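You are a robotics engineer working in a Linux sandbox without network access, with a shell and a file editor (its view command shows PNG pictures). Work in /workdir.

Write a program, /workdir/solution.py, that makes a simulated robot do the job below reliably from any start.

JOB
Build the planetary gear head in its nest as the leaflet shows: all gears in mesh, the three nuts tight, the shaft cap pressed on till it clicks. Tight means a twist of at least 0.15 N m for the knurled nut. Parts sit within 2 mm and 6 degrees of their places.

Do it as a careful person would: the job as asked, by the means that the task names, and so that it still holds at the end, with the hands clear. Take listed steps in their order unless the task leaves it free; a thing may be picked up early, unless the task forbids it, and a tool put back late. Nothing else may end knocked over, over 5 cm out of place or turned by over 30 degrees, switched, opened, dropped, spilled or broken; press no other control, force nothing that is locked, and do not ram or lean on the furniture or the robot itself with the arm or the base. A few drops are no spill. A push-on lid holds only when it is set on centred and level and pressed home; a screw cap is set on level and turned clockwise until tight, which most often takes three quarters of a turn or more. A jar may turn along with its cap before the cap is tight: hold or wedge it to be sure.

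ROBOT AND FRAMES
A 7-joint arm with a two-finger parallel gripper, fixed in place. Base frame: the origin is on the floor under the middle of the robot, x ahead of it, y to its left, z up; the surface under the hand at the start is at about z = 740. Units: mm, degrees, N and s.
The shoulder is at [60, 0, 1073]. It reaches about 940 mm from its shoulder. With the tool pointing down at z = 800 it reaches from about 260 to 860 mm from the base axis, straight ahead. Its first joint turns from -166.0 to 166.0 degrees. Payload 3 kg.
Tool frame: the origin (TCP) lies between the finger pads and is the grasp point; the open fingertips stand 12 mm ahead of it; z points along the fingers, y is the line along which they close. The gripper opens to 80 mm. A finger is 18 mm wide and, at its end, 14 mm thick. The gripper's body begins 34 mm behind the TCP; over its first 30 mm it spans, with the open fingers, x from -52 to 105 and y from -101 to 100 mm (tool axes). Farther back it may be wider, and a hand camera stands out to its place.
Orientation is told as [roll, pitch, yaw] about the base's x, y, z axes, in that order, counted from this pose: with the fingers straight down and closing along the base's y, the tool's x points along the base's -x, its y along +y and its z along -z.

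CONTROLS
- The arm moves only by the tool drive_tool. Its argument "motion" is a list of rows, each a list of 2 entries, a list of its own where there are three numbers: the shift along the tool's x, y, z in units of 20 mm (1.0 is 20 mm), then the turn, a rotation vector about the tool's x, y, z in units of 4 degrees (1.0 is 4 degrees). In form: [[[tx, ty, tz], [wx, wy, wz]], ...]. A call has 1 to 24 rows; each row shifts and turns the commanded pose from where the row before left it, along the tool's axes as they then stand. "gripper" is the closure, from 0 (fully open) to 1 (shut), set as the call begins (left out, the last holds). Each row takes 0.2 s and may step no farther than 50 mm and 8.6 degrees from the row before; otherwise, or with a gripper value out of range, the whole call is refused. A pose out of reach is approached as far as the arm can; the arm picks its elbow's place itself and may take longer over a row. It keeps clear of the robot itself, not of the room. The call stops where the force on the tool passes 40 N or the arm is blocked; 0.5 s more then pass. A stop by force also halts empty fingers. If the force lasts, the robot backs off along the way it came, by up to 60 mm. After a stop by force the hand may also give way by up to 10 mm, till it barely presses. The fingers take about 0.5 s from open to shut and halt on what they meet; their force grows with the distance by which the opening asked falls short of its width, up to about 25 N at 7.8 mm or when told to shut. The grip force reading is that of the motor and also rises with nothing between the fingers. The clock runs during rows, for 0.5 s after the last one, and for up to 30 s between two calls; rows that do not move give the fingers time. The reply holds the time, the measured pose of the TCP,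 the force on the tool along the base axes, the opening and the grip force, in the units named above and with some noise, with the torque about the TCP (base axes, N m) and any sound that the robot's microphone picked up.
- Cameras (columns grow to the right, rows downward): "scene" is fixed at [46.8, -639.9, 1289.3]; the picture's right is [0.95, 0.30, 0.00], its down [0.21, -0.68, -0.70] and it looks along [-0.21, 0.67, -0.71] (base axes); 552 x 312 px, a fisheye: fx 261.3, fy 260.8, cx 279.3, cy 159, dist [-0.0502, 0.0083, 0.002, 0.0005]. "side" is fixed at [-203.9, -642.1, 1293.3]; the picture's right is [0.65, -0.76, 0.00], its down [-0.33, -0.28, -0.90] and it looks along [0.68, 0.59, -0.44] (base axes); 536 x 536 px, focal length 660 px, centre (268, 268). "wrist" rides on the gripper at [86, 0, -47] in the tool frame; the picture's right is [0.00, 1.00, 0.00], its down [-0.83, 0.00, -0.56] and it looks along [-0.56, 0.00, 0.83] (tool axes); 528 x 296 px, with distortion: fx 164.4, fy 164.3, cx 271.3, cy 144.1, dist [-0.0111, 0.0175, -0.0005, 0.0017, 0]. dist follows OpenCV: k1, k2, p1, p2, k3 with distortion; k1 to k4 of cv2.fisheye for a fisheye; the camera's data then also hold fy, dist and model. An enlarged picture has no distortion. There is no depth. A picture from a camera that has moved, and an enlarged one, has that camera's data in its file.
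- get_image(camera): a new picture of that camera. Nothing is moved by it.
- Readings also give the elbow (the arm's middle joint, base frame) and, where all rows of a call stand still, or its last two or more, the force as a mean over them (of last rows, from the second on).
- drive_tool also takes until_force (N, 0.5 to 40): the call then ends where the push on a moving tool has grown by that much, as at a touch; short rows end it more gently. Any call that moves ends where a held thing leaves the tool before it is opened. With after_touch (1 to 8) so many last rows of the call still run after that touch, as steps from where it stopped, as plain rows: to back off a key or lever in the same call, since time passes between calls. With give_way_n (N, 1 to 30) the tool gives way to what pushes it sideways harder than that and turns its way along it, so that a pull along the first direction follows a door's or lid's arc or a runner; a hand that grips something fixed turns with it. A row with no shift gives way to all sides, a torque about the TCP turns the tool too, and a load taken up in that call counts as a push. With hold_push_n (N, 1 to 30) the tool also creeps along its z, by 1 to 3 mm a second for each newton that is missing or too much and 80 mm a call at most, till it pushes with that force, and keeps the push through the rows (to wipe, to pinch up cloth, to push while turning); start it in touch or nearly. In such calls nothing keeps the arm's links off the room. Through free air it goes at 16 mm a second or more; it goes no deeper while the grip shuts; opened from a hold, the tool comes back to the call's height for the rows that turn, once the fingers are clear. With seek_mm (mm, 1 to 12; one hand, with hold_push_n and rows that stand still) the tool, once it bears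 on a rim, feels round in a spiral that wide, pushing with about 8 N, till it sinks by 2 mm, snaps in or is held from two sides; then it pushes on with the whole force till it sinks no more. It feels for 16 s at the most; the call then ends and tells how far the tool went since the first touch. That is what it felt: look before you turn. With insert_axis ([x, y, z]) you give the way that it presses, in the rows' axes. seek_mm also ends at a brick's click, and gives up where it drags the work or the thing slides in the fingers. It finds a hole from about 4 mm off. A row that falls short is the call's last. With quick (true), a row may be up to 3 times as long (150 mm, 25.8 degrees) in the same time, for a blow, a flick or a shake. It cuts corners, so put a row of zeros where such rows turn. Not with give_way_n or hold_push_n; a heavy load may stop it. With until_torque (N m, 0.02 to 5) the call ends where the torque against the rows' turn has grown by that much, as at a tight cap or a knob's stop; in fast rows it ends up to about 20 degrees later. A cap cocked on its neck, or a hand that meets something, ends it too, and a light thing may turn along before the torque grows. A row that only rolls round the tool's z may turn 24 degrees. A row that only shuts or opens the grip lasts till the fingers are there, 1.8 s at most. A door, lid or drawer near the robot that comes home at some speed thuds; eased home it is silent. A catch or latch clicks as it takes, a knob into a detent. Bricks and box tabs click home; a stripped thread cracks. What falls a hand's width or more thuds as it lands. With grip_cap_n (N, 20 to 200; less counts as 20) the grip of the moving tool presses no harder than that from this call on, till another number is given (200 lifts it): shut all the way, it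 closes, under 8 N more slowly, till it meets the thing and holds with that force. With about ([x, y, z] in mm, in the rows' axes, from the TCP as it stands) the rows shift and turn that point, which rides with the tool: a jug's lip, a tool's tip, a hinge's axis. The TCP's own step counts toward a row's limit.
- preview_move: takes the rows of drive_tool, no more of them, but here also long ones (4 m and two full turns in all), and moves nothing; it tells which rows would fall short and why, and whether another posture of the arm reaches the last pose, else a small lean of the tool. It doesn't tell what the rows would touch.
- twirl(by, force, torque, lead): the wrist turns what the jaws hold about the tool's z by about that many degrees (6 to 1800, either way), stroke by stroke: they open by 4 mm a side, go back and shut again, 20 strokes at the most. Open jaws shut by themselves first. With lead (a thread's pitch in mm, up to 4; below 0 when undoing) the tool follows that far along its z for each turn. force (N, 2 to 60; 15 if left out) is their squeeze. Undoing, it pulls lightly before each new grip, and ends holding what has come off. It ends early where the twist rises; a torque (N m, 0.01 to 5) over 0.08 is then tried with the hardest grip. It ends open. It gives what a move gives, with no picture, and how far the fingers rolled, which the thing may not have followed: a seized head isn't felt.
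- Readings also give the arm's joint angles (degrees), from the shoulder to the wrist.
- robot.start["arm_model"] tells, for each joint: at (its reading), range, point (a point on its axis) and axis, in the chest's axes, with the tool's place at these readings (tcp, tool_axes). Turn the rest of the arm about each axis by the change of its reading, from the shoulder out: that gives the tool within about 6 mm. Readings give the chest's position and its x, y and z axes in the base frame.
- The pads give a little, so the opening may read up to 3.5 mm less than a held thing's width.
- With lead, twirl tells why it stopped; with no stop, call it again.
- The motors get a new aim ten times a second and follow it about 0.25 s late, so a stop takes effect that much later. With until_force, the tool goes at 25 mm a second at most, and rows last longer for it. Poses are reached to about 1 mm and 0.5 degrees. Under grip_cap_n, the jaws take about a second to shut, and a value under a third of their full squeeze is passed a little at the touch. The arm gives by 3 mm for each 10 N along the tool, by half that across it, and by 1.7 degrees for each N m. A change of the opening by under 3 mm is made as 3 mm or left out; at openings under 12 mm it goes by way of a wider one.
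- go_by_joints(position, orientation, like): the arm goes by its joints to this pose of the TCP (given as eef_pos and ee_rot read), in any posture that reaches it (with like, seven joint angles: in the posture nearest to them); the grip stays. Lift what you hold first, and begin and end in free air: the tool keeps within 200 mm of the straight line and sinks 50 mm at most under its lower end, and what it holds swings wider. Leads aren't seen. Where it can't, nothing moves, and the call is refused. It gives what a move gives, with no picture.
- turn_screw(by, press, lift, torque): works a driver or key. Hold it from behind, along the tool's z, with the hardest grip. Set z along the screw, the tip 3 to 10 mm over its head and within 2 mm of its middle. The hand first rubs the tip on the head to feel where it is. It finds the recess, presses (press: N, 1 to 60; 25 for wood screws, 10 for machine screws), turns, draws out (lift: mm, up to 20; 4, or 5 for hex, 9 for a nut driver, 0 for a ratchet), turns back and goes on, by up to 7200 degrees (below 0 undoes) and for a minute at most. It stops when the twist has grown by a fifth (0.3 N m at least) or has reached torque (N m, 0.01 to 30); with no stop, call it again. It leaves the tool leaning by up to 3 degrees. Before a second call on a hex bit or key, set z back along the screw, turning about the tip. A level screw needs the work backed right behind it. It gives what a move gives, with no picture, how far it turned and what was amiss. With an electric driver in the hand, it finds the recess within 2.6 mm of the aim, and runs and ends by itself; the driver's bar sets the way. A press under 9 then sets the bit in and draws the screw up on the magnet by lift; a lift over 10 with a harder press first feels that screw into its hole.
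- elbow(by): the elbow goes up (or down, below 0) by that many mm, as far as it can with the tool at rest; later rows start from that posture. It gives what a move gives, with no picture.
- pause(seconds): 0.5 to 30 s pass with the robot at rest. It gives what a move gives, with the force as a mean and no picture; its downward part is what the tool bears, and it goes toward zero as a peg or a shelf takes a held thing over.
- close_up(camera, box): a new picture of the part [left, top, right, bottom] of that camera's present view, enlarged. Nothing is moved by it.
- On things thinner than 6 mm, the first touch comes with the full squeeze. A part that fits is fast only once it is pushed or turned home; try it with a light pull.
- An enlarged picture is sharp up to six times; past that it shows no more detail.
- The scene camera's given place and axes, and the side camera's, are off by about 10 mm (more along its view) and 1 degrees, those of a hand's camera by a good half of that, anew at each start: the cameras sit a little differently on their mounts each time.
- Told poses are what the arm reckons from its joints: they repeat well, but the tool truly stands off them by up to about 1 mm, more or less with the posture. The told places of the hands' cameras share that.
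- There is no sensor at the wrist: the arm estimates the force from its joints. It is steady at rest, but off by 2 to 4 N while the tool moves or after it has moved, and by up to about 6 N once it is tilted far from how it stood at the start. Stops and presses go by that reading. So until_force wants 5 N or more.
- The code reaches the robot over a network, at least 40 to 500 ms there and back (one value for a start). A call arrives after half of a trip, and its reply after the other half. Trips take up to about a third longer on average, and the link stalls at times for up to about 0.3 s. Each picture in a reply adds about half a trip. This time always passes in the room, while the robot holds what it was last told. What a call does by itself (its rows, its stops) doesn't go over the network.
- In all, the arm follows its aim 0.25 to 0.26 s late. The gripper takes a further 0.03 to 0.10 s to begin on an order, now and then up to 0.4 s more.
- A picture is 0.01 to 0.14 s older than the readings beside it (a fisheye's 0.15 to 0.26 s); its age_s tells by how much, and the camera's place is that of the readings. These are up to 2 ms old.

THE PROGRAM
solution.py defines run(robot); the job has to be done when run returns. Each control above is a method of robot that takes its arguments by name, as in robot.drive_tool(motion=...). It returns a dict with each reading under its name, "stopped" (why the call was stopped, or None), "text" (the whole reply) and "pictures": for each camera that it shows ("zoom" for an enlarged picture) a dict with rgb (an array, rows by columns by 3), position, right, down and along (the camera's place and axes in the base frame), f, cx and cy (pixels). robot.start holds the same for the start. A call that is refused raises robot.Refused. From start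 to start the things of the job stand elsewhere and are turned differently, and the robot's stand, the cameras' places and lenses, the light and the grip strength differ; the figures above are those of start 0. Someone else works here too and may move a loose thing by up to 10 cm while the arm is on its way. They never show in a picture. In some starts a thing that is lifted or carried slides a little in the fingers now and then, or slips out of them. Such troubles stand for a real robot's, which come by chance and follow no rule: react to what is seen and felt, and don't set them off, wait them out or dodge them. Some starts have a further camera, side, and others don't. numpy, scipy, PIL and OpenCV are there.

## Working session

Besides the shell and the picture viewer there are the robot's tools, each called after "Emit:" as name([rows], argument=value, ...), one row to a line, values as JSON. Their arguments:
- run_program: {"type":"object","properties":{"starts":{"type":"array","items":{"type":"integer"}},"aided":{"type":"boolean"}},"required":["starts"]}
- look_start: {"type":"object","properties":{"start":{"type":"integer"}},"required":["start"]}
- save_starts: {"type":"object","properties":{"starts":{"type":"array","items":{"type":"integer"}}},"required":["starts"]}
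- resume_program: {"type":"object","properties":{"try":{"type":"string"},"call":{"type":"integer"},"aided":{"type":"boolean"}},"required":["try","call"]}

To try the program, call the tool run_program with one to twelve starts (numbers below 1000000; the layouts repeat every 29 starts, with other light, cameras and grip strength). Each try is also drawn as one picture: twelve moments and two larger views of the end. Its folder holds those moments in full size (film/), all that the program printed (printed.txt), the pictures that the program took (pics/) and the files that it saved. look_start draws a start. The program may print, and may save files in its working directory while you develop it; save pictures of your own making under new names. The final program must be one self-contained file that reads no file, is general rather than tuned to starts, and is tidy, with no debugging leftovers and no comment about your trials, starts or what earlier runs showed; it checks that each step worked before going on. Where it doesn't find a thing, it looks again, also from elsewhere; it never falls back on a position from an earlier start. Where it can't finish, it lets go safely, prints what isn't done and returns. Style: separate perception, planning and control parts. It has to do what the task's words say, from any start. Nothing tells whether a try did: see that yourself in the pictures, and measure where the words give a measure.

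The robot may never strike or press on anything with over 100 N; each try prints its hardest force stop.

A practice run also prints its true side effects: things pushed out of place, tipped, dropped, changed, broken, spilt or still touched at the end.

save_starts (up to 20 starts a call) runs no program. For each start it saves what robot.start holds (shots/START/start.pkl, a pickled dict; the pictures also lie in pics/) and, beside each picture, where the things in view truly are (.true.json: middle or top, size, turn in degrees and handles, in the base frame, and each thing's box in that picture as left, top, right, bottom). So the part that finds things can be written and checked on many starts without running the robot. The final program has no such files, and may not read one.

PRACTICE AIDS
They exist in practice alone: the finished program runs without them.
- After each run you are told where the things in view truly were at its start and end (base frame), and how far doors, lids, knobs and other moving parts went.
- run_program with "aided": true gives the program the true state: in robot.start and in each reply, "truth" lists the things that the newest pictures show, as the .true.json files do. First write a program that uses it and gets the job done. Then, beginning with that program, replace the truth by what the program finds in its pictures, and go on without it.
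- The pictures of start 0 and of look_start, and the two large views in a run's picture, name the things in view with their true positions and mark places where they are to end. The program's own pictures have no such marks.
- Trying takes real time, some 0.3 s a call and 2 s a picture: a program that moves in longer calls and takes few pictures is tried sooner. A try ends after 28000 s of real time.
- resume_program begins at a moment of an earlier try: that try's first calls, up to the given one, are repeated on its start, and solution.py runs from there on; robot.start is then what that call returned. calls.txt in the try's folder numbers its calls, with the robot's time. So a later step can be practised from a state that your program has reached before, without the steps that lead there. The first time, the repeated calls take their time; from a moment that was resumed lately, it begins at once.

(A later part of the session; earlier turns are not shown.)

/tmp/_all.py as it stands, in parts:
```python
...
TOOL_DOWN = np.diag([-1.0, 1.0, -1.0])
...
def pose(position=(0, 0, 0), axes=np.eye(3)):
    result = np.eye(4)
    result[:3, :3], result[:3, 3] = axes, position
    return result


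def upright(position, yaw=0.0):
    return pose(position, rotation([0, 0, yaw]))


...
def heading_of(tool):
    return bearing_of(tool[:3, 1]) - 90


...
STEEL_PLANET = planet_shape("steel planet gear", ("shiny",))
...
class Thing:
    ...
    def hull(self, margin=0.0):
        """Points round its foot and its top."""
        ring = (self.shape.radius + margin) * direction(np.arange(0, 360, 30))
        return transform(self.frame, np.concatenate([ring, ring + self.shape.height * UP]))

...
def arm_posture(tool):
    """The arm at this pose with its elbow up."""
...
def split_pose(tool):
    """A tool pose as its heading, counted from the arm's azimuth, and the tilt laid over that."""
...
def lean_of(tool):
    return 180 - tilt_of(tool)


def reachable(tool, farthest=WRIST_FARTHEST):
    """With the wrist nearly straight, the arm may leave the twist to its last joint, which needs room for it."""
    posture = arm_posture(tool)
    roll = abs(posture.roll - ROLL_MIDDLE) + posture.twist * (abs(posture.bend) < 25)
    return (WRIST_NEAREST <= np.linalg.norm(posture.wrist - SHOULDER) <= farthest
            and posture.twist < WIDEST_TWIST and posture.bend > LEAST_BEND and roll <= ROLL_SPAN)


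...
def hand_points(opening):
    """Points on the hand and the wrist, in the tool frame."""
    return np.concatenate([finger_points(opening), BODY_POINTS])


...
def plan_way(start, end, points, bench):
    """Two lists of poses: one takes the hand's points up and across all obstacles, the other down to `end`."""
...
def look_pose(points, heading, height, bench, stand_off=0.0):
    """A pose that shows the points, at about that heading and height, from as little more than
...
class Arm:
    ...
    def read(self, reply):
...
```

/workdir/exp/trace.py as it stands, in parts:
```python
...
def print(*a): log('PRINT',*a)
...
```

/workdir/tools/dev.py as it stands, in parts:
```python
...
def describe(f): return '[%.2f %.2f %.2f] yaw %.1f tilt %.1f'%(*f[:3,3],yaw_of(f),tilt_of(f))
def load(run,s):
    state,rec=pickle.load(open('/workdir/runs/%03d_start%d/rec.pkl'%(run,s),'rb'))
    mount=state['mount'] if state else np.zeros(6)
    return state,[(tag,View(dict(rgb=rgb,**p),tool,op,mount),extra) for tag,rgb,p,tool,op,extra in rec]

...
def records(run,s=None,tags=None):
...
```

```bash
cd /workdir && for s in 1 6 9 10 12 16 17 18 19 20 22 25; do echo "=== $s"; grep -E "^(DROP|PRINT|  ASKEW|  scores|> pinch|END|Traceback|[A-Za-z]*Error)" runs/042_start$s/out.txt | grep -v "test drop" | sed -E 's/ +/ /g' | cut -c1-170; done
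```

```text
=== 1
DROP output flange [-34.01 -23.6 ]
 ASKEW output flange [-87.27 2.48 -8.42] yaw 117.7 tilt 151.2 [272.76 349.04 734.01] real 969
 scores [0.56 0.15 0.12 0.12 0.2 0.1 0.12 0.17 0.14 0.12 0.1 0.11 0.13 0.12 0.12 0.23 0.15 0.13 0.13 0.1 0.13 0.11 0.34 0.11 0.1 0.09 0.1 0.1 0.11 0.09]
> pinch output flange [261.21 335.94 765.78] yaw 162.7 tilt 151.2 28 [289.45 364.59 790.80] yaw -41.4 tilt 180.0
PRINT Trying again, as the arm did not get where it should (out of reach).
 ASKEW output flange [-65.76 -2.76 -48.44] yaw 96.4 tilt 91.8 [302.77 375.74 724.59] real 1486
 scores [0.36 0.35 0.36 0.17 0.36 0.16 0.14 0.35 0.08 0.2 0.13 0.12 0.17 0.36 0.36 0.1 0.11 0.36 0.27 0.36 0.14 0.1 0.13 0.2 0.31 0.18 0.09 0.16 0.35 0.27]
PRINT Trying again, as the hand cannot get at the output flange.
 ASKEW output flange [0.29 0.07 4.32] yaw 8.6 tilt 175.8 [322.85 394.41 742.37] real 1957
 scores [0.18 0.13 0.36 0.36 0.12 0.09 0.09 0.18 0.14 0.36 0.16 0.11 0.14 0.36 0.36 0.38 0.09 0.13 0.09 0.28 0.17 0.11 0.11 0.11 0.11 0.1 0.13 0.19 0.1 0.36]
PRINT Trying again, as the hand cannot get at the output flange.
 ASKEW output flange [0.12 -0.07 3.39] yaw 12.3 tilt 179.4 [324.39 395.84 741.34] real 2292
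 scores [0.36 0.13 0.37 0.3 0.27 0.15 0.16 0.09 0.07 0.13 0.18 0.19 0.13 0.36 0.27 0.28 0.09 0.12 0.36 0.27 0.12 0.09 0.36 0.36 0.09 0.17 0.13 0.14 0.09 0.07]
PRINT Trying again, as the hand cannot get at the output flange.
 ASKEW output flange [0.10 0.17 3.69] yaw 2.9 tilt 179.3 [324.34 395.75 741.64] real 2555
 scores [0.36 0.27 0.36 0.14 0.16 0.17 0.36 0.16 0.36 0.18 0.36 0.36 0.1 0.16 0.36 0.12 0.32 0.36 0.1 0.13 0.16 0.36 0.17 0.11 0.14 0.31 0.13 0.07 0.09 0.09]
PRINT Trying again, as the hand cannot get at the output flange.
PRINT Stopped: the output flange did not go in. Not built in: output flange, bearing, output carrier, tall ring gear, steel planet gear, steel planet gear, steel planet g
END real 2570 cpu 841
=== 6
DROP bearing [41.01 0.71]
DROP output carrier [ 14.33 -12.26]
PRINT Stopped: no output carrier is to be seen. Not built in: output carrier, tall ring gear, steel planet gear, steel planet gear, steel planet gear, stage carrier, shor
END real 1898 cpu 347
=== 9
DROP output carrier [13.56 -8.6 ]
PRINT Trying again, as the output carrier slipped out of the fingers.
DROP tall ring gear [ -4.87 -12.16]
 ASKEW tall ring gear [-15.28 -12.35 51.26] yaw 136.9 tilt 40.4 [355.4 420.73 837.66] real 1752
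 scores [0.18 0.36 0.2 0.31 0.21 0.26 0.29 0.12 0.14 0.2 0.18 0.14 0.26 0.3 0.21 0.14 0.31 0.55 0.29 0.3 0.37 0.36 0.15 0.25 0.15 0.18 0.23 0.32 0.05 0.21]
DROP steel planet gear [-13.74 -13.94]
 ASKEW steel planet gear [-15.21 -6.99 27.50] yaw 129.8 tilt 0.7 [354.92 415.06 808.1 ] real 2113
 scores [0.69 0.38 0.38 0.62 0.62 0.7 0.7 0.7 0.71 0.41 0.42 0.44 0.5 0.27 0.26 0.7 0.7 0.7 0.3 0.3 0.7 0.69 0.7 0.7 0.7 0.32 0.34 0.23 0.23 0.69]
PRINT Trying again, as the hand cannot get at the steel planet gear.
 ASKEW steel planet gear [-14.84 -6.83 27.70] yaw -129.7 tilt 2.6 [355.04 415.22 808.29] real 2249
 scores [0.71 0.71 0.29 0.3 0.72 0.63 0.63 0.71 0.31 0.4 0.72 0.58 0.58 0.72 0.34 0.34 0.71 0.71 0.23 0.23 0.72 0.71 0.7 0.72 0.71 0.71 0.7 0.72 0.72 0.46]
PRINT Trying again, as the hand cannot get at the steel planet gear.
 ASKEW steel planet gear [-15.50 -6.78 27.44] yaw -129.9 tilt 0.4 [354.64 415. 808.04] real 2360
 scores [0.71 0.71 0.71 0.7 0.36 0.37 0.63 0.63 0.71 0.71 0.54 0.54 0.41 0.4 0.71 0.71 0.7 0.71 0.71 0.71 0.72 0.23 0.23 0.72 0.33 0.33 0.71 0.72 0.28 0.34]
PRINT Trying again, as the hand cannot get at the steel planet gear.
 ASKEW steel planet gear [-14.65 -6.52 27.48] yaw -159.8 tilt 4.4 [354.9 415.39 808.06] real 2477
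 scores [0.65 0.3 0.3 0.63 0.63 0.67 0.39 0.31 0.55 0.53 0.66 0.66 0.67 0.36 0.35 0.66 0.28 0.22 0.27 0.27 0.66 0.41 0.41 0.67 0.13 0.14 0.66 0.67 0.66 0.66]
PRINT Trying again, as the hand cannot get at the steel planet gear.
 ASKEW steel planet gear [-15.61 -6.89 27.54] yaw -98.8 tilt 0.8 [354.72 414.88 808.14] real 2590
 scores [0.7 0.69 0.52 0.52 0.39 0.38 0.69 0.69 0.69 0.37 0.37 0.49 0.51 0.69 0.69 0.42 0.4 0.26 0.26 0.69 0.69 0.69 0.46 0.46 0.69 0.69 0.7 0.7 0.69 0.7 ]
PRINT Trying again, as the hand cannot get at the steel planet gear.
PRINT Stopped: the steel planet gear did not go in. Not built in: steel planet gear, steel planet gear, steel planet gear, stage carrier, short ring gear, nylon planet ge
END real 2611 cpu 612
=== 10
DROP tall ring gear [-0.65 15.5 ]
 ASKEW tall ring gear [25.42 8.94 52.10] yaw -116.3 tilt 41.9 [294.29 448.6 838.64] real 1483
 scores [0.22 0.5 0.27 0.27 0.2 0.16 0.17 0.17 0.14 0.61 0.17 0.16 0.14 0.05 0.61 0.17 0.18 0.09 0.06 0.61 0.1 0.11 0.13 0.12 0.12 0.1 0.61 0.14 0.09 0.08]
DROP steel planet gear [5.49 5.86]
 ASKEW steel planet gear [10.07 -0.83 27.21] yaw -45.0 tilt 0.0 [298.06 437.71 808.21] real 1889
 scores [0.52 0.54 0.42 0.42 0.67 0.68 0.55 0.56 0.23 0.23 0.67 0.39 0.39 0.67 0.68 0.35 0.35 0.69 0.22 0.22 0.4 0.4 0.68 0.68 0.68 0.67 0.68 0.21 0.2 0.19]
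PRINT Trying again, as the hand cannot get at the steel planet gear.
 ASKEW steel planet gear [10.25 -0.81 27.14] yaw 13.2 tilt 0.5 [298.17 437.81 808.14] real 1996
 scores [0.51 0.5 0.65 0.44 0.44 0.65 0.54 0.47 0.4 0.4 0.21 0.24 0.41 0.4 0.66 0.64 0.2 0.19 0.66 0.66 0.64 0.33 0.33 0.65 0.66 0.66 0.65 0.64 0. 0.65]
PRINT Trying again, as the hand cannot get at the steel planet gear.
 ASKEW steel planet gear [10.34 -0.96 26.86] yaw 170.0 tilt 1.3 [298.22 437.78 807.85] real 2119
 scores [0.57 0.53 0.69 0.42 0.42 0.69 0.51 0.5 0.69 0.4 0.4 0.18 0.18 0.69 0.7 0.69 0.39 0.32 0.4 0.4 0.19 0.17 0.7 0.69 0.69 0.69 0.28 0.27 0.7 0.69]
PRINT Trying again, as the hand cannot get at the steel planet gear.
 ASKEW steel planet gear [10.51 -1.05 27.18] yaw 129.9 tilt 2.2 [298.37 437.71 808.17] real 2255
 scores [0.52 0.51 0.65 0.42 0.42 0.66 0.59 0.62 0.45 0.45 0.65 0.65 0.29 0.29 0.66 0.65 0.41 0.41 0.65 0.2 0.2 0.35 0.35 0.65 0.64 0.65 0.65 0.66 0.24 0.25]
PRINT Trying again, as the hand cannot get at the steel planet gear.
 ASKEW steel planet gear [9.96 -0.93 26.84] yaw 129.7 tilt 0.8 [298.14 437.54 807.84] real 2358
 scores [0.56 0.56 0.7 0.42 0.41 0.7 0.25 0.25 0.56 0.56 0.7 0.25 0.25 0.41 0.4 0.7 0.71 0.69 0.7 0.71 0.7 0.4 0.4 0.7 0.38 0.38 0.29 0.29 0.2 0.19]
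PRINT Trying again, as the hand cannot get at the steel planet gear.
PRINT Stopped: the steel planet gear did not go in. Not built in: steel planet gear, steel planet gear, steel planet gear, stage carrier, short ring gear, nylon planet ge
END real 2382 cpu 562
=== 12
DROP steel planet gear [19.48 29.55]
 ASKEW steel planet gear [20.44 29.78 38.70] yaw 0.0 tilt 2.7 [481.04 28.91 819.39] real 996
 scores [0.56 0.55 0.28 0.28 0.65 0.28 0.28 0.16 0.65 0.66 0.16 0.66 0.36 0.35 0.66 0.66 0.65 0.65 0.37 0.37 0.66 0.13 0.66 0.29 0.28 0.29 0.29 0.15 0.15 0.66]
DROP steel planet gear [27.1 29.59]
PRINT Trying again, as the steel planet gear is not where it was just now.
PRINT Trying again, as the steel planet gear is not where it was just now.
PRINT Trying again, as the steel planet gear is not where it was just now.
 ASKEW steel planet gear [-55.05 -19.30 -25.28] yaw -177.4 tilt 83.9 [399.71 -20.38 750.06] real 2481
 scores [0.47 0.47 0.14 0.46 0.46 0.28 0.28 0.16 0.28 0.28 0.36 0.36 0.16 0.15 0.31 0.33 0.14 0.15 0.14 0.28 0.27 0.14 0.15 0.14 0.14 0.37 0.36 0.11 0.11 0.12]
PRINT Trying again, as the hand cannot get at the steel planet gear.
 ASKEW steel planet gear [-56.95 13.42 -38.99] yaw -179.8 tilt 85.8 [397.8 12.87 736.15] real 2590
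 scores [0.56 0.51 0.34 0.32 0.28 0.28 0.15 0.21 0.29 0.28 0.16 0.14 0.37 0.37 0.16 0.37 0.38 0.15 0.27 0.27 0.16 0.16 0.14 0.15 0.14 0.29 0.29 0.12 0.38 0.38]
PRINT Trying again, as the hand cannot get at the steel planet gear.
 ASKEW steel planet gear [-56.98 13.52 -37.45] yaw -179.9 tilt 85.5 [397.78 12.97 737.71] real 2670
 scores [0.56 0.56 0.28 0.28 0.41 0.36 0.14 0.28 0.28 0.14 0.36 0.36 0.13 0.13 0.26 0.28 0.12 0.11 0.12 0.12 0.14 0.39 0.4 0.14 0.12 0.12 0.12 0.19 0.17 0.13]
PRINT Trying again, as the hand cannot get at the steel planet gear.
PRINT Stopped: the steel planet gear did not go in. Not built in: steel planet gear, stage carrier, short ring gear, nylon planet gear, nylon planet gear, nylon planet ge
END real 2695 cpu 424
=== 16
DROP steel planet gear [ 7.75 -41.15]
 ASKEW steel planet gear [-56.08 -0.13 -30.91] yaw -180.0 tilt 86.0 [398.21 -0.23 744.11] real 1091
 scores [0.58 0.57 0.43 0.43 0.35 0.35 0.38 0.38 0.25 0.23 0.34 0.34 0.4 0.41 0.3 0.28 0.36 0.32 0.16 0.15 0.32 0.32 0.34 0.22 0.31 0.31 0.31 0.32 0.28 0.27]
PRINT Trying again, as the hand cannot get at the steel planet gear.
 ASKEW steel planet gear [-67.93 1.42 -30.08] yaw 179.9 tilt 93.8 [398.32 1.29 744.13] real 1269
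 scores [0.59 0.5 0.48 0.48 0.35 0.35 0.39 0.38 0.25 0.25 0.44 0.43 0.4 0.4 0.24 0.23 0.31 0.33 0.31 0.31 0.31 0.3 0.32 0.33 0.23 0.31 0.26 0.25 0.29 0.33]
PRINT Trying again, as the hand cannot get at the steel planet gear.
 ASKEW steel planet gear [-56.26 -3.06 -32.32] yaw 180.0 tilt 86.2 [398.02 -3.15 742.69] real 1466
 scores [0.57 0.57 0.43 0.44 0.38 0.37 0.4 0.4 0.25 0.24 0.36 0.35 0.44 0.42 0.34 0.33 0.32 0.32 0.31 0.31 0.34 0.33 0.26 0.26 0.36 0.34 0.33 0.31 0.08 0.1 ]
PRINT Trying again, as the hand cannot get at the steel planet gear.
 ASKEW steel planet gear [-56.70 -8.13 -35.29] yaw -180.0 tilt 85.9 [397.59 -8.24 739.74] real 1668
 scores [0.6 0.6 0.35 0.48 0.25 0.25 0.38 0.38 0.38 0.38 0.56 0.34 0.34 0.39 0.33 0.34 0.26 0.26 0.32 0.3 0.3 0.31 0.19 0.21 0.43 0.42 0.18 0.19 0.27 0.28]
PRINT Trying again, as the hand cannot get at the steel planet gear.
 ASKEW steel planet gear [-56.46 -20.52 -33.68] yaw 179.9 tilt 86.0 [397.84 -20.62 741.35] real 1867
 scores [0.51 0.52 0.44 0.44 0.37 0.37 0.39 0.39 0.21 0.21 0.37 0.37 0.35 0.35 0.29 0.29 0.3 0.3 0.31 0.31 0.29 0.29 0.23 0.23 0.33 0.32 0.27 0.27 0.32 0.32]
PRINT Trying again, as the hand cannot get at the steel planet gear.
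PRINT Stopped: the steel planet gear did not go in. Not built in: steel planet gear, steel planet gear, stage carrier, short ring gear, nylon planet gear, nylon planet ge
END real 1904 cpu 366
=== 17
PRINT Trying again, as the arm did not get where it should (out of reach).
PRINT Trying again, as the arm did not get where it should (out of reach).
PRINT Trying again, as the arm did not get where it should (out of reach).
PRINT Trying again, as the arm did not get where it should (out of reach).
PRINT Trying again, as the arm did not get where it should (out of reach).
PRINT Trying again, as the arm did not get where it should (out of reach).
PRINT Stopped: the steel planet gear did not go in. Not built in: steel planet gear, stage carrier, short ring gear, nylon planet gear, nylon planet gear, nylon planet ge
END real 941 cpu 129
=== 18
PRINT Trying again, as the tall ring gear is not where it was just now.
PRINT Trying again, as the tall ring gear slipped out of the fingers.
PRINT Trying again, as the steel planet gear slipped out of the fingers.
PRINT Trying again, as the steel planet gear slipped out of the fingers.
DROP short ring gear [ 5.66 38.73]
 ASKEW short ring gear [29.90 11.84 27.77] yaw 105.8 tilt 50.8 [446.66 467.58 807.98] real 2252
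 scores [0.42 0.43 0.35 0.16 0.57 0.57 0.32 0.18 0.22 0.17 0.17 0.26 0.18 0.29 0.11 0.08 0.26 0.18 0.57 0.07 0.07 0.13 0.12 0.08 0.09 0.16 0.29 0.51 0.56 0.15]
PRINT Trying again, as the short ring gear slipped out of the fingers.
 ASKEW short ring gear [29.55 12.75 27.64] yaw 107.5 tilt 49.6 [445.65 467.9 808. ] real 2853
 scores [0.44 0.33 0.44 0.57 0.17 0.36 0.18 0.57 0.15 0.18 0.18 0.17 0.32 0.26 0.09 0.1 0.25 0.24 0.57 0.18 0.16 0.11 0.1 0.1 0.19 0.12 0.33 0.21 0.09 0.09]
DROP nylon planet gear [ 11.31 -45.53]
DROP nylon planet gear [-40.18 25.51]
 ASKEW nylon planet gear [-66.29 7.28 -22.36] yaw 175.8 tilt 91.7 [383.27 393.83 751.66] real 3304
 scores [0.54 0.54 0.55 0.54 0.54 0.54 0.47 0.51 0.34 0.38 0.37 0.36 0.25 0.24 0.44 0.2 0.2 0.09 0.08 0.26 0.26 0.43 0.41 0.39 0.41 0.43 0.11 0.11 0.16 0.15]
PRINT Trying again, as the hand cannot get at the nylon planet gear.
 ASKEW nylon planet gear [-68.43 -8.93 -38.11] yaw -178.7 tilt 91.7 [393.18 380.87 735.91] real 3380
 scores [0.38 0.39 0.49 0.57 0.47 0.49 0.49 0.49 0.36 0.35 0.33 0.34 0.27 0.27 0.23 0.23 0.26 0.26 0.46 0.45 0.52 0.42 0.36 0.36 0.11 0.08 0.18 0.16 0.12 0.3 ]
PRINT Trying again, as the hand cannot get at the nylon planet gear.
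 ASKEW nylon planet gear [-56.37 -10.04 -38.77] yaw -172.9 tilt 84.6 [394.5 379.72 735.99] real 3459
 scores [0.54 0.51 0.56 0.58 0.33 0.34 0.54 0.54 0.18 0.17 0.43 0.26 0.26 0.43 0.4 0.41 0.42 0.33 0.32 0.09 0.38 0.28 0.28 0.11 0.12 0.12 0.21 0.2 0.33 0.33]
PRINT Trying again, as the hand cannot get at the nylon planet gear.
 ASKEW nylon planet gear [-54.36 6.34 -25.82] yaw 169.2 tilt 87.9 [383.85 393.16 748.6 ] real 3542
 scores [0.52 0.53 0.52 0.51 0.46 0.42 0.46 0.45 0.35 0.36 0.37 0.37 0.29 0.29 0.22 0.22 0.34 0.33 0.34 0.35 0.44 0.44 0.45 0.34 0.33 0.44 0.21 0.21 0.07 0.06]
PRINT Trying again, as the hand cannot get at the nylon planet gear.
 ASKEW nylon planet gear [-54.48 4.75 -26.35] yaw 174.8 tilt 88.2 [384.92 391.91 748.04] real 3622
 scores [0.54 0.56 0.44 0.5 0.44 0.43 0.51 0.53 0.33 0.35 0.28 0.28 0.39 0.39 0.25 0.25 0.44 0.26 0.26 0.42 0.42 0.29 0.3 0.44 0.08 0.08 0.17 0.16 0.38 0.39]
PRINT Trying again, as the hand cannot get at the nylon planet gear.
PRINT Stopped: the nylon planet gear did not go in. Not built in: nylon planet gear, nylon planet gear, input pinion, input flange, knurled nut, knurled nut, knurled nut,
END real 3647 cpu 1163
=== 19
DROP nylon planet gear [26.96 -3.67]
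 ASKEW nylon planet gear [0.15 4.19 45.10] yaw 71.9 tilt 3.7 [393.4 328.15 825.39] real 1253
 scores [0.69 0.7 0.7 0.68 0.69 0.68 0.68 0.68 0.72 0.67 0.69 0.69 0.69 0.56 0.53 0.72 0.71 0.69 0.59 0.6 0.5 0.5 0.72 0.3 0.3 0.68 0.65 0.7 0.46 0.71]
PRINT Trying again, as the hand cannot get at the nylon planet gear.
 ASKEW nylon planet gear [0.01 4.72 44.96] yaw 13.1 tilt 1.7 [393.19 328.3 825.26] real 1470
 scores [0.68 0.67 0.67 0.67 0.7 0.67 0.69 0.67 0.68 0.68 0.68 0.69 0.7 0.7 0.42 0.41 0.42 0.5 0.49 0.49 0.69 0.49 0.49 0.68 0.68 0.68 0.68 0.7 0.67 0.48]
PRINT Trying again, as the hand cannot get at the nylon planet gear.
 ASKEW nylon planet gear [-0.72 5.04 44.71] yaw 71.0 tilt 2.7 [392.85 328.22 825. ] real 1706
 scores [0.72 0.69 0.72 0.71 0.69 0.71 0.7 0.72 0.71 0.72 0.56 0.53 0.5 0.54 0.7 0.68 0.7 0.72 0.53 0.54 0.73 0.73 0.71 0.7 0.5 0.51 0.72 0.71 0.4 0.69]
PRINT Trying again, as the hand cannot get at the nylon planet gear.
 ASKEW nylon planet gear [0.07 4.56 44.94] yaw 13.3 tilt 1.7 [393.33 328.25 825.23] real 1889
 scores [0.7 0.7 0.69 0.69 0.69 0.67 0.7 0.7 0.7 0.69 0.69 0.69 0.59 0.55 0.69 0.68 0.69 0.5 0.5 0.49 0.49 0.7 0.7 0.47 0.46 0.58 0.71 0.68 0.69 0.69]
PRINT Trying again, as the hand cannot get at the nylon planet gear.
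 ASKEW nylon planet gear [-0.47 4.78 44.70] yaw 77.6 tilt 1.1 [393.05 328.17 825. ] real 2016
 scores [0.73 0.71 0.68 0.73 0.69 0.7 0.71 0.71 0.52 0.5 0.7 0.7 0.44 0.39 0.73 0.73 0.73 0.73 0.5 0.49 0.52 0.42 0.29 0.7 0.73 0.73 0.7 0.69 0.69 0.71]
PRINT Trying again, as the hand cannot get at the nylon planet gear.
PRINT Stopped: the nylon planet gear did not go in. Not built in: nylon planet gear, nylon planet gear, nylon planet gear, input pinion, input flange, knurled nut, knurle
END real 2041 cpu 386
=== 20
PRINT Trying again, as the fingers met something on their way to the bearing.
PRINT Trying again, as the steel planet gear is not where it was just now.
DROP input pinion [15.69 7.78]
 ASKEW input pinion [15.21 8.03 57.13] yaw 0.0 tilt 0.1 [576.06 107.91 855.73] real 1844
 scores [0. 0.5 0. 0. 0.59 0. 0. 0. 0.6 0.36 0. 0. 0. 0. 0. 0.39 0. 0.68 0.49 0. 0.26 0.51 0. 0.2 0.4 0. 0.4 0.24 0.13 0.68]
DROP input flange [-1.4 18.79]
PRINT Trying again, as the fingers met something on their way to the input flange.
DROP knurled nut [ -9.97 -43.62]
 ASKEW knurled nut [-51.24 -0.93 -39.84] yaw -179.9 tilt 86.7 [501.65 98.98 735.61] real 2467
 scores [0. 0.46 0. 0. 0.25 0.33 0.32 0.12 0. 0.36 0. 0.19 0.31 0. 0.09 0.12 0.21 0.21 0.14 0. 0. 0. 0. 0.26 0. 0. 0.23 0.17 0.15 0.33]
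PRINT Trying again, as the hand cannot get at the knurled nut.
 ASKEW knurled nut [-51.14 6.07 -40.46] yaw -179.1 tilt 87.9 [501.75 105.68 734.83] real 2614
 scores [0.4 0. 0. 0.23 0.28 0.35 0.14 0. 0.18 0.1 0.3 0.19 0. 0. 0. 0.14 0.22 0. 0.28 0.17 0. 0.19 0. 0.18 0.35 0. 0. 0. 0.13 0.24]
PRINT Trying again, as the hand cannot get at the knurled nut.
 ASKEW knurled nut [-51.20 0.90 -38.18] yaw 180.0 tilt 86.3 [501.7 100.8 737.34] real 2730
 scores [0.45 0.33 0.32 0. 0. 0. 0.29 0.14 0.33 0.19 0.23 0.2 0.16 0. 0.12 0. 0.22 0.09 0.34 0.08 0.13 0. 0. 0.21 0. 0. 0.24 0.13 0.31 0.31]
PRINT Trying again, as the hand cannot get at the knurled nut.
 ASKEW knurled nut [-50.98 0.08 -38.84] yaw 179.5 tilt 87.6 [501.91 100.2 736.49] real 2825
 scores [0. 0. 0.42 0. 0.21 0.29 0.32 0. 0.29 0.22 0. 0.21 0.21 0.11 0. 0. 0.31 0.2 0. 0.14 0. 0. 0. 0. 0.23 0.26 0. 0.18 0.27 0.3 ]
PRINT Trying again, as the hand cannot get at the knurled nut.
 ASKEW knurled nut [-50.84 -2.39 -29.28] yaw 180.0 tilt 85.9 [502.05 97.49 746.29] real 2917
 scores [0.45 0.3 0. 0. 0.31 0. 0.28 0.17 0.31 0. 0.21 0.06 0. 0.19 0. 0. 0. 0.34 0. 0. 0. 0.08 0. 0.11 0.3 0. 0. 0.32 0. 0. ]
PRINT Trying again, as the hand cannot get at the knurled nut.
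PRINT Stopped: the knurled nut did not go in. Not built in: knurled nut, knurled nut, knurled nut, bearing, shaft cap.
END real 2938 cpu 635
=== 22
PRINT Trying again, as the bearing is not where it was just now.
DROP input flange [41.88 4.58]
PRINT Trying again, as there is no pose from which the camera could see that place.
PRINT Trying again, as there is no pose from which the camera could see that place.
PRINT Trying again, as there is no pose from which the camera could see that place.
PRINT Trying again, as there is no pose from which the camera could see that place.
PRINT Trying again, as there is no pose from which the camera could see that place.
PRINT Stopped: the input flange did not go in. Not built in: input flange, knurled nut, knurled nut, knurled nut, bearing, shaft cap.
END real 1357 cpu 138
=== 25
PRINT Trying again, as the short ring gear is not where it was just now.
DROP knurled nut [13. 22.31]
DROP knurled nut [ 14.19 -10.19]
 ASKEW knurled nut [1.60 -17.07 76.31] yaw 45.2 tilt 2.9 [408.92 314.44 858.49] real 2317
 scores [0.73 0.73 0.73 0.73 0.73 0.73 0.73 0.73 0.73 0.73 0.73 0.73 0.73 0.73 0.73 0.73 0.73 0.73 0.73 0.73 0.73 0.43 0.73 0.34 0.73 0.73 0.73 0.34 0.43 0.73]
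DROP knurled nut [-23.76 -24.79]
 ASKEW knurled nut [-34.90 -0.76 66.43] yaw -129.1 tilt 2.0 [371.55 299.99 848.63] real 3024
 scores [0.73 0.72 0.73 0.73 0.72 0.73 0.73 0.73 0.73 0.73 0.69 0.73 0.73 0.69 0.73 0.73 0.73 0.73 0.73 0.73 0.73 0.73 0.73 0.73 0.73 0.38 0.52 0.04 0. 0.09]
DROP bearing [ 8.07 14.57]
 ASKEW bearing [-56.91 13.02 -46.88] yaw 68.8 tilt 90.0 [343.03 290.11 727.32] real 3752
 scores [0.47 0.47 0.39 0.4 0.41 0.42 0.35 0.35 0.54 0.57 0.35 0.35 0.33 0.28 0.27 0.28 0.28 0.18 0.18 0.14 0.25 0.28 0.38 0.27 0.26 0.15 0.26 0.26 0.24 0.24]
PRINT Trying again, as the hand cannot get at the bearing.
 ASKEW bearing [-57.44 16.56 -49.37] yaw 17.8 tilt 90.0 [340.05 292.31 724.82] real 3907
 scores [0.35 0.37 0.37 0.38 0.39 0.4 0.59 0.6 0.34 0.37 0.36 0.35 0.33 0.2 0.23 0.28 0.28 0.17 0.17 0.37 0.25 0.3 0.14 0.28 0.28 0.23 0.27 0.09 0.19 0.23]
PRINT Trying again, as the hand cannot get at the bearing.
 ASKEW bearing [-56.42 6.39 -45.56] yaw -172.6 tilt 89.0 [348.23 285.65 728.73] real 4053
 scores [0.4 0.42 0.43 0.43 0.38 0.4 0.44 0.43 0.5 0.46 0.36 0.35 0.14 0.31 0.31 0.34 0.28 0.28 0.15 0.29 0.29 0.37 0.17 0.17 0.28 0.28 0.35 0.24 0.25 0.4 ]
PRINT Trying again, as the hand cannot get at the bearing.
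 ASKEW bearing [-57.82 -1.76 -27.89] yaw 173.8 tilt 85.9 [352.2 279.63 746.66] real 4204
 scores [0.38 0.38 0.42 0.42 0.39 0.4 0.37 0.37 0.35 0.35 0.28 0.28 0.34 0.3 0.29 0.36 0.35 0.36 0.14 0.28 0.16 0.28 0.16 0.3 0.36 0.27 0.27 0.26 0.32 0.25]
PRINT Trying again, as the hand cannot get at the bearing.
 ASKEW bearing [-57.47 -0.01 -26.88] yaw -173.8 tilt 86.2 [351.65 280.68 747.64] real 4353
 scores [0.41 0.41 0.38 0.38 0.41 0.42 0.4 0.42 0.41 0.4 0.39 0.27 0.27 0.37 0.36 0.3 0.27 0.15 0.16 0.16 0.29 0.28 0.39 0.37 0.12 0. 0.21 0.22 0.27 0.34]
PRINT Trying again, as the hand cannot get at the bearing.
PRINT Stopped: the bearing did not go in. Not built in: bearing, shaft cap.
END real 4377 cpu 977
```

```bash
cd /workdir && n=$(grep -n "==== STEP steel planet gear/2" runs/042_start17/out.txt | cut -d: -f1); sed -n "$n,\$p" runs/042_start17/out.txt | grep -v shot | cut -c1-230 | head -90
```

```text
==== STEP steel planet gear/2 call 259 real 831
  plan (grip(198.0, 0.0) lean -42 gap 10, False) heading -162
   #260 drive n1 gripp=0.575 t493 [467.7 74.6 881.1] [-0.3 0.0 72.8] F[0 1 0] w34.3 g0 J3=1 J7=-62 
> look_closely steel planet gear [816.41 443.05 740.40] yaw -0.0 tilt 0.0 -162.00
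    .261 drive n19  t498 [759.5 425.1 881.9] [-0.1 19.9 -162.0] F[0 1 0] w34.3 g0 J3=18 J7=-151 
    .262 drive n8  t500 [760.1 425.0 817.9] [-0.2 20.0 -162.3] F[-1 -1 0] w34.3 g0 J3=16 J7=-150 
  identify look_closely [816.11 443.05] -> steel planet gear [816.39 442.75 740.40] yaw -0.0 tilt 0.0
  plan (grip(198.0, 0.0) lean -42 gap 10, False) heading -160
> hover steel planet gear [816.39 442.75 740.40] yaw 2.3 tilt 0.0 view grip(198.0, 0.0) lean -42 gap 10
    .264 drive n5  t502 [813.1 441.2 822.9] [-0.2 42.0 -160.2] F[0 2 3] w34.3 g0 J3=4 J7=-138 
    .265 drive n6  t504 [812.0 441.7 775.0] [-0.1 42.2 -160.1] F[-1 1 2] w34.3 g0 J3=3 J7=-138 
  measure [816.57 442.54 741.52] yaw 2.3 tilt 0.0 moved [ 0.18 -0.21  1.12] score 0.55
> pick steel planet gear [816.57 442.54 741.52] yaw 2.3 tilt 0.0 grip(198.0, 0.0) lean -42 gap 10
    .267 drive n2  t505 [813.2 441.4 774.2] [-0.1 42.2 -160.1] F[-2 0 3] w34.3 g0 J3=3 J7=-138 
   #268 drive n4 until=8 t507 [812.7 441.4 758.5] [-0.1 42.2 -160.1] F[-1 0 2] w34.3 g0 J3=3 J7=-139 
     tips -27.9 
   #269 drive n1 gripp=1 t508 [812.5 441.4 758.4] [-0.1 42.2 -160.1] F[-1 0 2] w23.4 g42 J3=3 J7=-139 
  shut [-8.12  0.09 15.42] change [0.1  0.08 0.09] [-0. -0. -0.] score 0.91 phase -0.1
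    .271 drive n4  t509 [812.7 441.4 773.1] [-0.1 42.2 -160.1] F[-1 0 1] w23.4 g41 J3=3 J7=-138 
> set_down
    .272 drive n14  t512 [585.6 352.4 823.0] [-0.2 42.1 168.1] F[0 0 1] w23.4 g40 J3=-50 J7=-77 
   #273 elbow n0 by=200 t514 [586.3 352.1 823.2] [-0.2 42.1 168.1] F[0 0 1] w23.4 g41 J3=-9 J7=-52 out of reach, approached as far as the arm can: row 1
    .274 drive n6  t516 [584.8 351.1 775.0] [-0.2 42.1 168.6] F[-1 1 2] w23.4 g41 J3=-10 J7=-45 
  held steel planet gear [-8.42 -0.21 15.  ] change [-0.3  -0.3  -0.42] [-0.   -0.05 -0.  ] score 0.77 phase 1.6
    .276 drive n4  t518 [584.9 351.2 765.4] [-0.2 42.1 168.6] F[0 0 1] w23.4 g41 J3=-10 J7=-44 
   #277 drive n10 until=6 t520 [585.8 351.7 758.4] [-0.2 42.6 168.6] F[-2 0 2] w23.4 g41 J3=-10 J7=-43 stopped in row 9: the force on the tool changed by as much as was asked; the commanded pose now lies on the row's line, as far 
     tips -28.0 load [129.77 300.68 -32.74] yaw -29.1 tilt 0.4
   #278 drive n1 gripp=0.575 t521 [585.8 351.7 758.4] [-0.2 42.6 168.6] F[-2 1 2] w34.3 g0 J3=-10 J7=-43 
    .279 drive n7  t523 [585.2 350.9 809.2] [-0.2 42.5 168.6] F[0 1 3] w34.3 g0 J3=-10 J7=-50 
  plan (grip(102.0, 0.0) lean 0 gap 10, True) heading 73
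> look_closely steel planet gear [589.69 351.17 740.40] yaw -29.0 tilt 0.0 73.04
   #280 drive n24  t529 [600.2 387.7 843.3] [17.9 -13.1 -66.0] F[1 0 0] w34.3 g0 J3=52 J7=-209 out of reach, approached as far as the arm can: row 22 (row 22: joint 7 at its end (1 is at the shoulder); short by 2.0 mm and 5.0 degr
   #281 elbow n0 by=200 t530 [599.2 387.8 843.4] [17.9 -13.1 -66.0] F[0 0 1] w34.3 g0 J3=52 J7=-209 out of reach, approached as far as the arm can: row 1
   #282 drive n21  t531 [599.6 388.2 843.1] [17.6 -13.5 -65.4] F[-1 -1 1] w34.3 g0 J3=61 J7=-209 out of reach, approached as far as the arm can: row 3 (row 3: joint 7 at its end (1 is at the shoulder); short by 2.0 mm and 6.0 degr
   #283 elbow n0 by=200 t532 [599.7 388.1 843.7] [17.6 -13.5 -65.5] F[0 0 1] w34.3 g0 J3=61 J7=-209 out of reach, approached as far as the arm can: row 1
! look_closely the arm did not get where it should (out of reach)
PRINT Trying again, as the arm did not get where it should (out of reach).
> recover steel planet gear/2 the arm did not get where it should (out of reach)
  plan (grip(102.0, 0.0) lean 0 gap 10, True) heading 73
> look_closely steel planet gear [589.69 351.17 740.40] yaw -29.0 tilt 0.0 73.04
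   #284 drive n24  t534 [599.7 388.1 843.7] [17.6 -13.5 -65.5] F[0 0 1] w34.3 g0 J3=61 J7=-209 out of reach, approached as far as the arm can: row 3 (row 3: joint 7 at its end (1 is at the shoulder); short by 2.0 mm and 7.0 degree
   #285 elbow n0 by=200 t535 [599.7 388.1 843.7] [17.6 -13.5 -65.5] F[0 0 1] w34.3 g0 J3=61 J7=-209 out of reach, approached as far as the arm can: row 1
   #286 drive n24  t536 [599.7 388.1 843.7] [17.6 -13.5 -65.5] F[0 0 1] w34.3 g0 J3=61 J7=-209 out of reach, approached as far as the arm can: row 3 (row 3: joint 7 at its end (1 is at the shoulder); short by 2.0 mm and 7.0 degree
   #287 elbow n0 by=200 t537 [599.7 388.1 843.7] [17.6 -13.5 -65.5] F[0 0 1] w34.3 g0 J3=61 J7=-209 out of reach, approached as far as the arm can: row 1
! look_closely the arm did not get where it should (out of reach)
PRINT Trying again, as the arm did not get where it should (out of reach).
> recover steel planet gear/2 the arm did not get where it should (out of reach)
  plan (grip(102.0, 0.0) lean 0 gap 10, True) heading 73
> look_closely steel planet gear [589.69 351.17 740.40] yaw -29.0 tilt 0.0 73.04
   #288 drive n17  t539 [599.7 388.1 843.7] [17.6 -13.5 -65.5] F[0 0 1] w34.3 g0 J3=61 J7=-209 out of reach, approached as far as the arm can: row 3 (row 3: joint 7 at its end (1 is at the shoulder); short by 3.0 mm and 7.0 degree
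   #289 elbow n0 by=200 t540 [599.7 388.1 843.7] [17.6 -13.5 -65.5] F[0 0 1] w34.3 g0 J3=61 J7=-209 out of reach, approached as far as the arm can: row 1
   #290 drive n17  t541 [599.7 388.1 843.7] [17.6 -13.5 -65.5] F[0 0 1] w34.3 g0 J3=61 J7=-209 out of reach, approached as far as the arm can: row 3 (row 3: joint 7 at its end (1 is at the shoulder); short by 3.0 mm and 7.0 degree
   #291 elbow n0 by=200 t542 [599.7 388.1 843.7] [17.6 -13.5 -65.5] F[0 0 1] w34.3 g0 J3=61 J7=-209 out of reach, approached as far as the arm can: row 1
! look_closely the arm did not get where it should (out of reach)
PRINT Trying again, as the arm did not get where it should (out of reach).
> recover steel planet gear/2 the arm did not get where it should (out of reach)
> find_stray steel planet gear [460.67  50.19 740.4 ]
   #292 drive n1 gripp=0 t543 [599.7 388.1 843.7] [17.6 -13.5 -65.5] F[0 0 1] w80.1 g0 J3=61 J7=-209 
   #293 drive n24  t544 [599.6 388.0 851.0] [17.6 -13.5 -65.4] F[-1 0 1] w80.1 g0 J3=66 J7=-209 out of reach, approached as far as the arm can: row 1 (row 1: joint 7 at its end (1 is at the shoulder); short by 8.0 mm and 0.0 degre
   #294 elbow n0 by=200 t545 [599.5 388.0 851.2] [17.6 -13.5 -65.4] F[-1 1 0] w80.1 g0 J3=64 J7=-209 out of reach, approached as far as the arm can: row 1
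   #295 drive n24  t545 [599.9 387.5 856.2] [17.9 -13.0 -65.5] F[-2 0 2] w80.1 g0 J3=66 J7=-209 out of reach, approached as far as the arm can: row 1 (row 1: joint 7 at its end (1 is at the shoulder); short by 11.0 mm and 0.0 degr
   #296 elbow n0 by=200 t546 [599.6 387.9 856.3] [17.9 -13.0 -65.5] F[0 0 1] w80.1 g0 J3=64 J7=-209 out of reach, approached as far as the arm can: row 1
   #297 drive n22  t547 [599.8 387.5 859.4] [18.3 -13.3 -66.1] F[0 -1 0] w80.1 g0 J3=67 J7=-208 out of reach, approached as far as the arm can: row 1 (row 1: joint 7 at its end (1 is at the shoulder); short by 11.0 mm and 0.0 degr
   #298 elbow n0 by=200 t548 [599.8 387.6 859.6] [18.3 -13.3 -66.1] F[0 -1 1] w80.1 g0 J3=66 J7=-208 out of reach, approached as far as the arm can: row 1
   #299 drive n22  t549 [600.0 387.0 863.7] [18.2 -13.3 -66.1] F[-1 0 1] w80.1 g0 J3=67 J7=-209 out of reach, approached as far as the arm can: row 1 (row 1: joint 7 at its end (1 is at the shoulder); short by 10.0 mm and 0.0 degr
   #300 elbow n0 by=200 t550 [600.1 387.1 864.6] [18.3 -13.3 -66.1] F[0 0 -1] w80.1 g0 J3=66 J7=-209 out of reach, approached as far as the arm can: row 1
   #301 drive n24  t550 [600.8 387.0 868.5] [18.2 -13.3 -66.0] F[-1 0 -1] w80.1 g0 J3=68 J7=-209 out of reach, approached as far as the arm can: row 1 (row 1: joint 7 at its end (1 is at the shoulder); short by 11.0 mm and 0.0 deg
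   #302 elbow n0 by=200 t551 [601.0 386.6 869.3] [18.3 -13.3 -66.1] F[0 0 0] w80.1 g0 J3=67 J7=-209 out of reach, approached as far as the arm can: row 1
   #303 drive n24  t552 [600.9 386.4 872.9] [18.3 -13.3 -66.1] F[-1 -1 0] w80.1 g0 J3=69 J7=-209 out of reach, approached as far as the arm can: row 1 (row 1: joint 7 at its end (1 is at the shoulder); short by 11.0 mm and 0.0 deg
   #304 elbow n0 by=200 t553 [600.8 386.8 872.7] [18.4 -13.4 -66.5] F[-1 0 1] w80.1 g0 J3=68 J7=-209 out of reach, approached as far as the arm can: row 1
   #305 drive n24  t554 [601.9 386.4 877.5] [18.4 -13.3 -66.5] F[-1 0 1] w80.1 g0 J3=69 J7=-209 out of reach, approached as far as the arm can: row 1 (row 1: joint 7 at its end (1 is at the shoulder); short by 10.0 mm and 0.0 degr
   #306 elbow n0 by=200 t555 [601.6 385.8 878.0] [18.4 -13.4 -66.5] F[0 0 1] w80.1 g0 J3=68 J7=-209 out of reach, approached as far as the arm can: row 1
   #307 drive n24  t556 [601.0 386.3 880.9] [18.6 -12.9 -66.6] F[-1 1 1] w80.1 g0 J3=70 J7=-209 out of reach, approached as far as the arm can: row 1 (row 1: joint 7 at its end (1 is at the shoulder); short by 10.0 mm and 0.0 degr
   #308 elbow n0 by=200 t556 [601.1 386.2 880.9] [18.7 -13.0 -66.6] F[-2 0 1] w80.1 g0 J3=69 J7=-209 out of reach, approached as far as the arm can: row 1
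> find_stray steel planet gear [599.7 388.1 843.7]
   #309 drive n24  t557 [602.1 385.9 886.0] [19.0 -13.1 -67.0] F[-1 -2 2] w80.1 g0 J3=70 J7=-209 out of reach, approached as far as the arm can: row 1 (row 1: joint 7 at its end (1 is at the shoulder); short by 10.0 mm and 0.0 deg
   #310 elbow n0 by=200 t558 [602.1 385.9 885.8] [19.0 -13.1 -67.0] F[-1 -2 2] w80.1 g0 J3=70 J7=-209 out of reach, approached as far as the arm can: row 1
   #311 drive n23  t559 [602.0 385.7 889.8] [19.0 -13.1 -67.0] F[-2 0 0] w80.1 g0 J3=71 J7=-209 out of reach, approached as far as the arm can: row 1 (row 1: joint 7 at its end (1 is at the shoulder); short by 11.0 mm and 0.0 degr
   #312 elbow n0 by=200 t560 [602.2 385.6 890.0] [19.0 -13.1 -67.0] F[-1 0 1] w80.1 g0 J3=70 J7=-209 out of reach, approached as far as the arm can: row 1
   #313 drive n8  t561 [602.2 385.7 889.9] [19.0 -13.1 -67.0] F[-1 0 1] w80.1 g0 J3=70 J7=-209 out of reach, approached as far as the arm can: row 3 (row 3: joint 7 at its end (1 is at the shoulder); short by 2.0 mm and 6.0 degree
   #314 elbow n0 by=200 t562 [602.2 385.7 889.9] [19.0 -13.1 -67.0] F[-1 0 1] w80.1 g0 J3=70 J7=-209 out of reach, approached as far as the arm can: row 1
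   #315 drive n8  t563 [602.2 385.7 889.9] [19.0 -13.1 -67.0] F[-1 0 1] w80.1 g0 J3=70 J7=-209 out of reach, approached as far as the arm can: row 3 (row 3: joint 7 at its end (1 is at the shoulder); short by 2.0 mm and 6.0 degree
   #316 elbow n0 by=200 t564 [602.2 385.7 889.9] [19.0 -13.1 -67.0] F[-1 0 1] w80.1 g0 J3=70 J7=-209 out of reach, approached as far as the arm can: row 1
   #317 drive n24  t565 [602.2 385.7 889.9] [19.0 -13.1 -67.0] F[-1 0 1] w80.1 g0 J3=70 J7=-209 out of reach, approached as far as the arm can: row 3 (row 3: joint 7 at its end (1 is at the shoulder); short by 0.0 mm and 7.0 degre
   #318 elbow n0 by=200 t566 [602.2 385.7 889.9] [19.0 -13.1 -67.0] F[-1 0 1] w80.1 g0 J3=70 J7=-209 out of reach, approached as far as the arm can: row 1
   #319 drive n24  t567 [602.2 385.7 889.9] [19.0 -13.1 -67.0] F[-1 0 1] w80.1 g0 J3=70 J7=-209 out of reach, approached as far as the arm can: row 3 (row 3: joint 7 at its end (1 is at the shoulder); short by 0.0 mm and 7.0 degre
   #320 elbow n0 by=200 t568 [602.2 385.7 889.9] [19.0 -13.1 -67.0] F[-1 0 1] w80.1 g0 J3=70 J7=-209 out of reach, approached as far as the arm can: row 1
   #321 drive n24  t569 [602.2 385.7 889.9] [19.0 -13.1 -67.0] F[-1 0 1] w80.1 g0 J3=70 J7=-209 out of reach, approached as far as the arm can: row 3 (row 3: joint 7 at its end (1 is at the shoulder); short by 0.0 mm and 7.0 degre
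   #322 elbow n0 by=200 t570 [602.2 385.7 889.9] [19.0 -13.1 -67.0] F[-1 0 1] w80.1 g0 J3=70 J7=-209 out of reach, approached as far as the arm can: row 1
   #323 drive n24  t571 [602.2 385.7 889.9] [19.0 -13.1 -67.0] F[-1 0 1] w80.1 g0 J3=70 J7=-209 out of reach, approached as far as the arm can: row 3 (row 3: joint 7 at its end (1 is at the shoulder); short by 0.0 mm and 7.0 degre
```

```bash
cd /workdir && sed -n '270,284p' runs/042_start17/calls.txt | cut -c1-300; grep -m1 "#280" runs/042_start17/out.txt | cut -c100-500; cat > /tmp/t.py <<'EOF'
exec(open('/workdir/tools/dev.py').read())
def T(p,r): return pose(p,Rotation.from_euler('xyz',r,degrees=True).as_matrix()@TOOL_DOWN)
for p,r in (([812.7,441.4,773.1],[-0.1,42.2,-160.1]),([585.6,352.4,823.0],[-0.2,42.1,168.1]),([585.8,351.7,758.4],[-0.2,42.6,168.6]),([585.2,350.9,809.2],[-0.2,42.5,168.6]),([600.2,387.7,843.3],[17.9,-13.1,-66.0])):
    t=T(p,r); print(arm_posture(t),split_pose(t),reachable(t))
r=[x for x in records(42,17,['held'])][-1]; b=r.bench
a=T([585.2,350.9,809.2],[-0.2,42.5,168.6]); th=Thing(STEEL_PLANET,upright([589.69,351.17,740.4]))
e=look_pose(th.hull(),73.04,150,b); print(describe(e),arm_posture(e),split_pose(e))
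ac,dn=plan_way(a,e,hand_points(34),b)
for t in ac: q=arm_posture(t); print(t[:3,3].round(),'%.0f %.0f | twist %.0f bend %.0f roll %.0f'%(heading_of(t),lean_of(t),q.twist,q.bend,q.roll))
EOF
python3 /tmp/t.py; python3 - <<'EOF'
import pickle,glob
s=pickle.load(open(glob.glob('/workdir/shots/*/start.pkl')[0],'rb')); print([ (j['at'],j['range']) for j in s['arm_model']['joints']] if 'joints' in s['arm_model'] else s['arm_model'])
EOF
```

```text
270 507.6 s close_up
271 508.9 s drive_tool
272 512.5 s drive_tool
273 514.4 s elbow
274 516.2 s drive_tool
275 516.2 s close_up
276 517.7 s drive_tool
277 520.0 s drive_tool
278 520.7 s drive_tool
279 522.7 s drive_tool
280 529.0 s drive_tool
281 529.8 s elbow
282 531.0 s drive_tool
283 531.9 s elbow
284 534.1 s drive_tool
of reach, approached as far as the arm can: row 22 (row 22: joint 7 at its end (1 is at the shoulder); short by 2.0 mm and 5.0 degrees)
Posture(wrist=array([640.99, 336.54, 873.67]), twist=np.float64(21.576714494939395), bend=np.float64(12.2915469775746), roll=np.float64(-153.11850175065402)) (np.float64(169.5502800531381), array([ 14.47, -39.64,   0.  ])) True
Posture(wrist=array([419.5 , 452.74, 936.73]), twist=np.float64(86.4470193250993), bend=np.float64(-29.782051254752652), roll=np.float64(132.71692864201447)) (np.float64(-225.66376661924227), array([ -8.47, -41.24,   0.  ])) False
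Posture(wrist=array([479.55, 307.27, 951.61]), twist=np.float64(79.61718628956433), bend=np.float64(37.3498415221666), roll=np.float64(-46.49530703520364)) (np.float64(134.8999861545125), array([ -8.2, -41.8,   0. ])) True
Posture(wrist=array([414.5 , 447.32, 919.45]), twist=np.float64(83.1881506185669), bend=np.float64(-29.753493339707695), roll=np.float64(-224.3384399343937)) (np.float64(134.9298439473501), array([ -8.19, -41.7 ,   0.  ])) False
Posture(wrist=array([ 492.07,  320.81, 1028.85]), twist=np.float64(36.389014671432065), bend=np.float64(26.295485839538014), roll=np.float64(131.86804159330597)) (np.float64(-99.59496778931421), array([ -4.23, -21.64,   0.  ])) False
[613.32 428.65 843.40] yaw -107.0 tilt 180.0 Posture(wrist=array([ 543.75,  374.75, 1050.4 ]), twist=np.float64(0.0), bend=np.float64(47.242133349617625), roll=np.float64(-35.2755914507232)) (np.float64(35.2755914507232), array([ 0., -0.,  0.]))
[585. 351. 821.] -191 43 | twist 85 bend -30 roll 134
[585. 351. 832.] -191 43 | twist 86 bend -30 roll 132
[585. 351. 843.] -191 43 | twist 85 bend 30 roll -55
[585. 351. 843.] -191 43 | twist 85 bend 30 roll -55
[587. 356. 843.] -197 39 | twist 77 bend 28 roll -57
[590. 362. 843.] -202 36 | twist 71 bend 27 roll -56
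[592. 367. 843.] -209 33 | twist 64 bend 26 roll -56
[594. 373. 843.] -215 30 | twist 57 bend 25 roll -55
[596. 378. 843.] -222 27 | twist 49 bend 25 roll -55
[598. 384. 843.] -230 24 | twist 42 bend 26 roll -55
[600. 389. 843.] -237 21 | twist 35 bend 27 roll -55
[602. 395. 843.] -245 18 | twist 28 bend 28 roll -54
[604. 400. 843.] -252 15 | twist 21 bend 31 roll -52
[606. 406. 843.] -259 12 | twist 16 bend 33 roll -50
[608. 412. 843.] -266 9 | twist 11 bend 36 roll -47
[610. 417. 843.] 87 6 | twist 7 bend 40 roll -44
[612. 423. 843.] 80 3 | twist 3 bend 43 roll -40
[613. 429. 843.] 73 0 | twist 0 bend 47 roll -35
{'at': [63.02, -46.92, -36.41, 153.83, -27.61, 69.28, 46.78], 'range': [[-164.0, 164.0], [-99.0, 99.0], [-164.0, 164.0], [6.0, 174.0], [-164.0, 164.0], [-33.0, 179.0], [-209.0, 119.0]], 'point': [[60.0, 0.0, 0.0], [60.0, 0.0, 0.0], [-44.7, -205.7, 215.9], [19.5, -187.5, 264.3], [311.1, 66.8, 196.8], [311.1, 66.8, 196.8], [371.4, 130.9, 89.8]], 'axis': [[0.0, 0.0, 1.0], [-0.8911, 0.4537, 0.0], [-0.3314, -0.6508, 0.6831], [-0.5332, 0.7265, 0.4336], [0.6407, 0.6814, -0.3539], [-0.7285, 0.685, 0.0001], [-0.0002, -0.0001, -1.0]], 'slides': [False, False, False, False, False, False, False], 'tcp': [371.4, 130.9, -10.2], 'tool_axes': [[-1.0, 0.0003, 0.0002], [0.0003, 1.0, -0.0001], [-0.0002, -0.0001, -1.0]]}
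```

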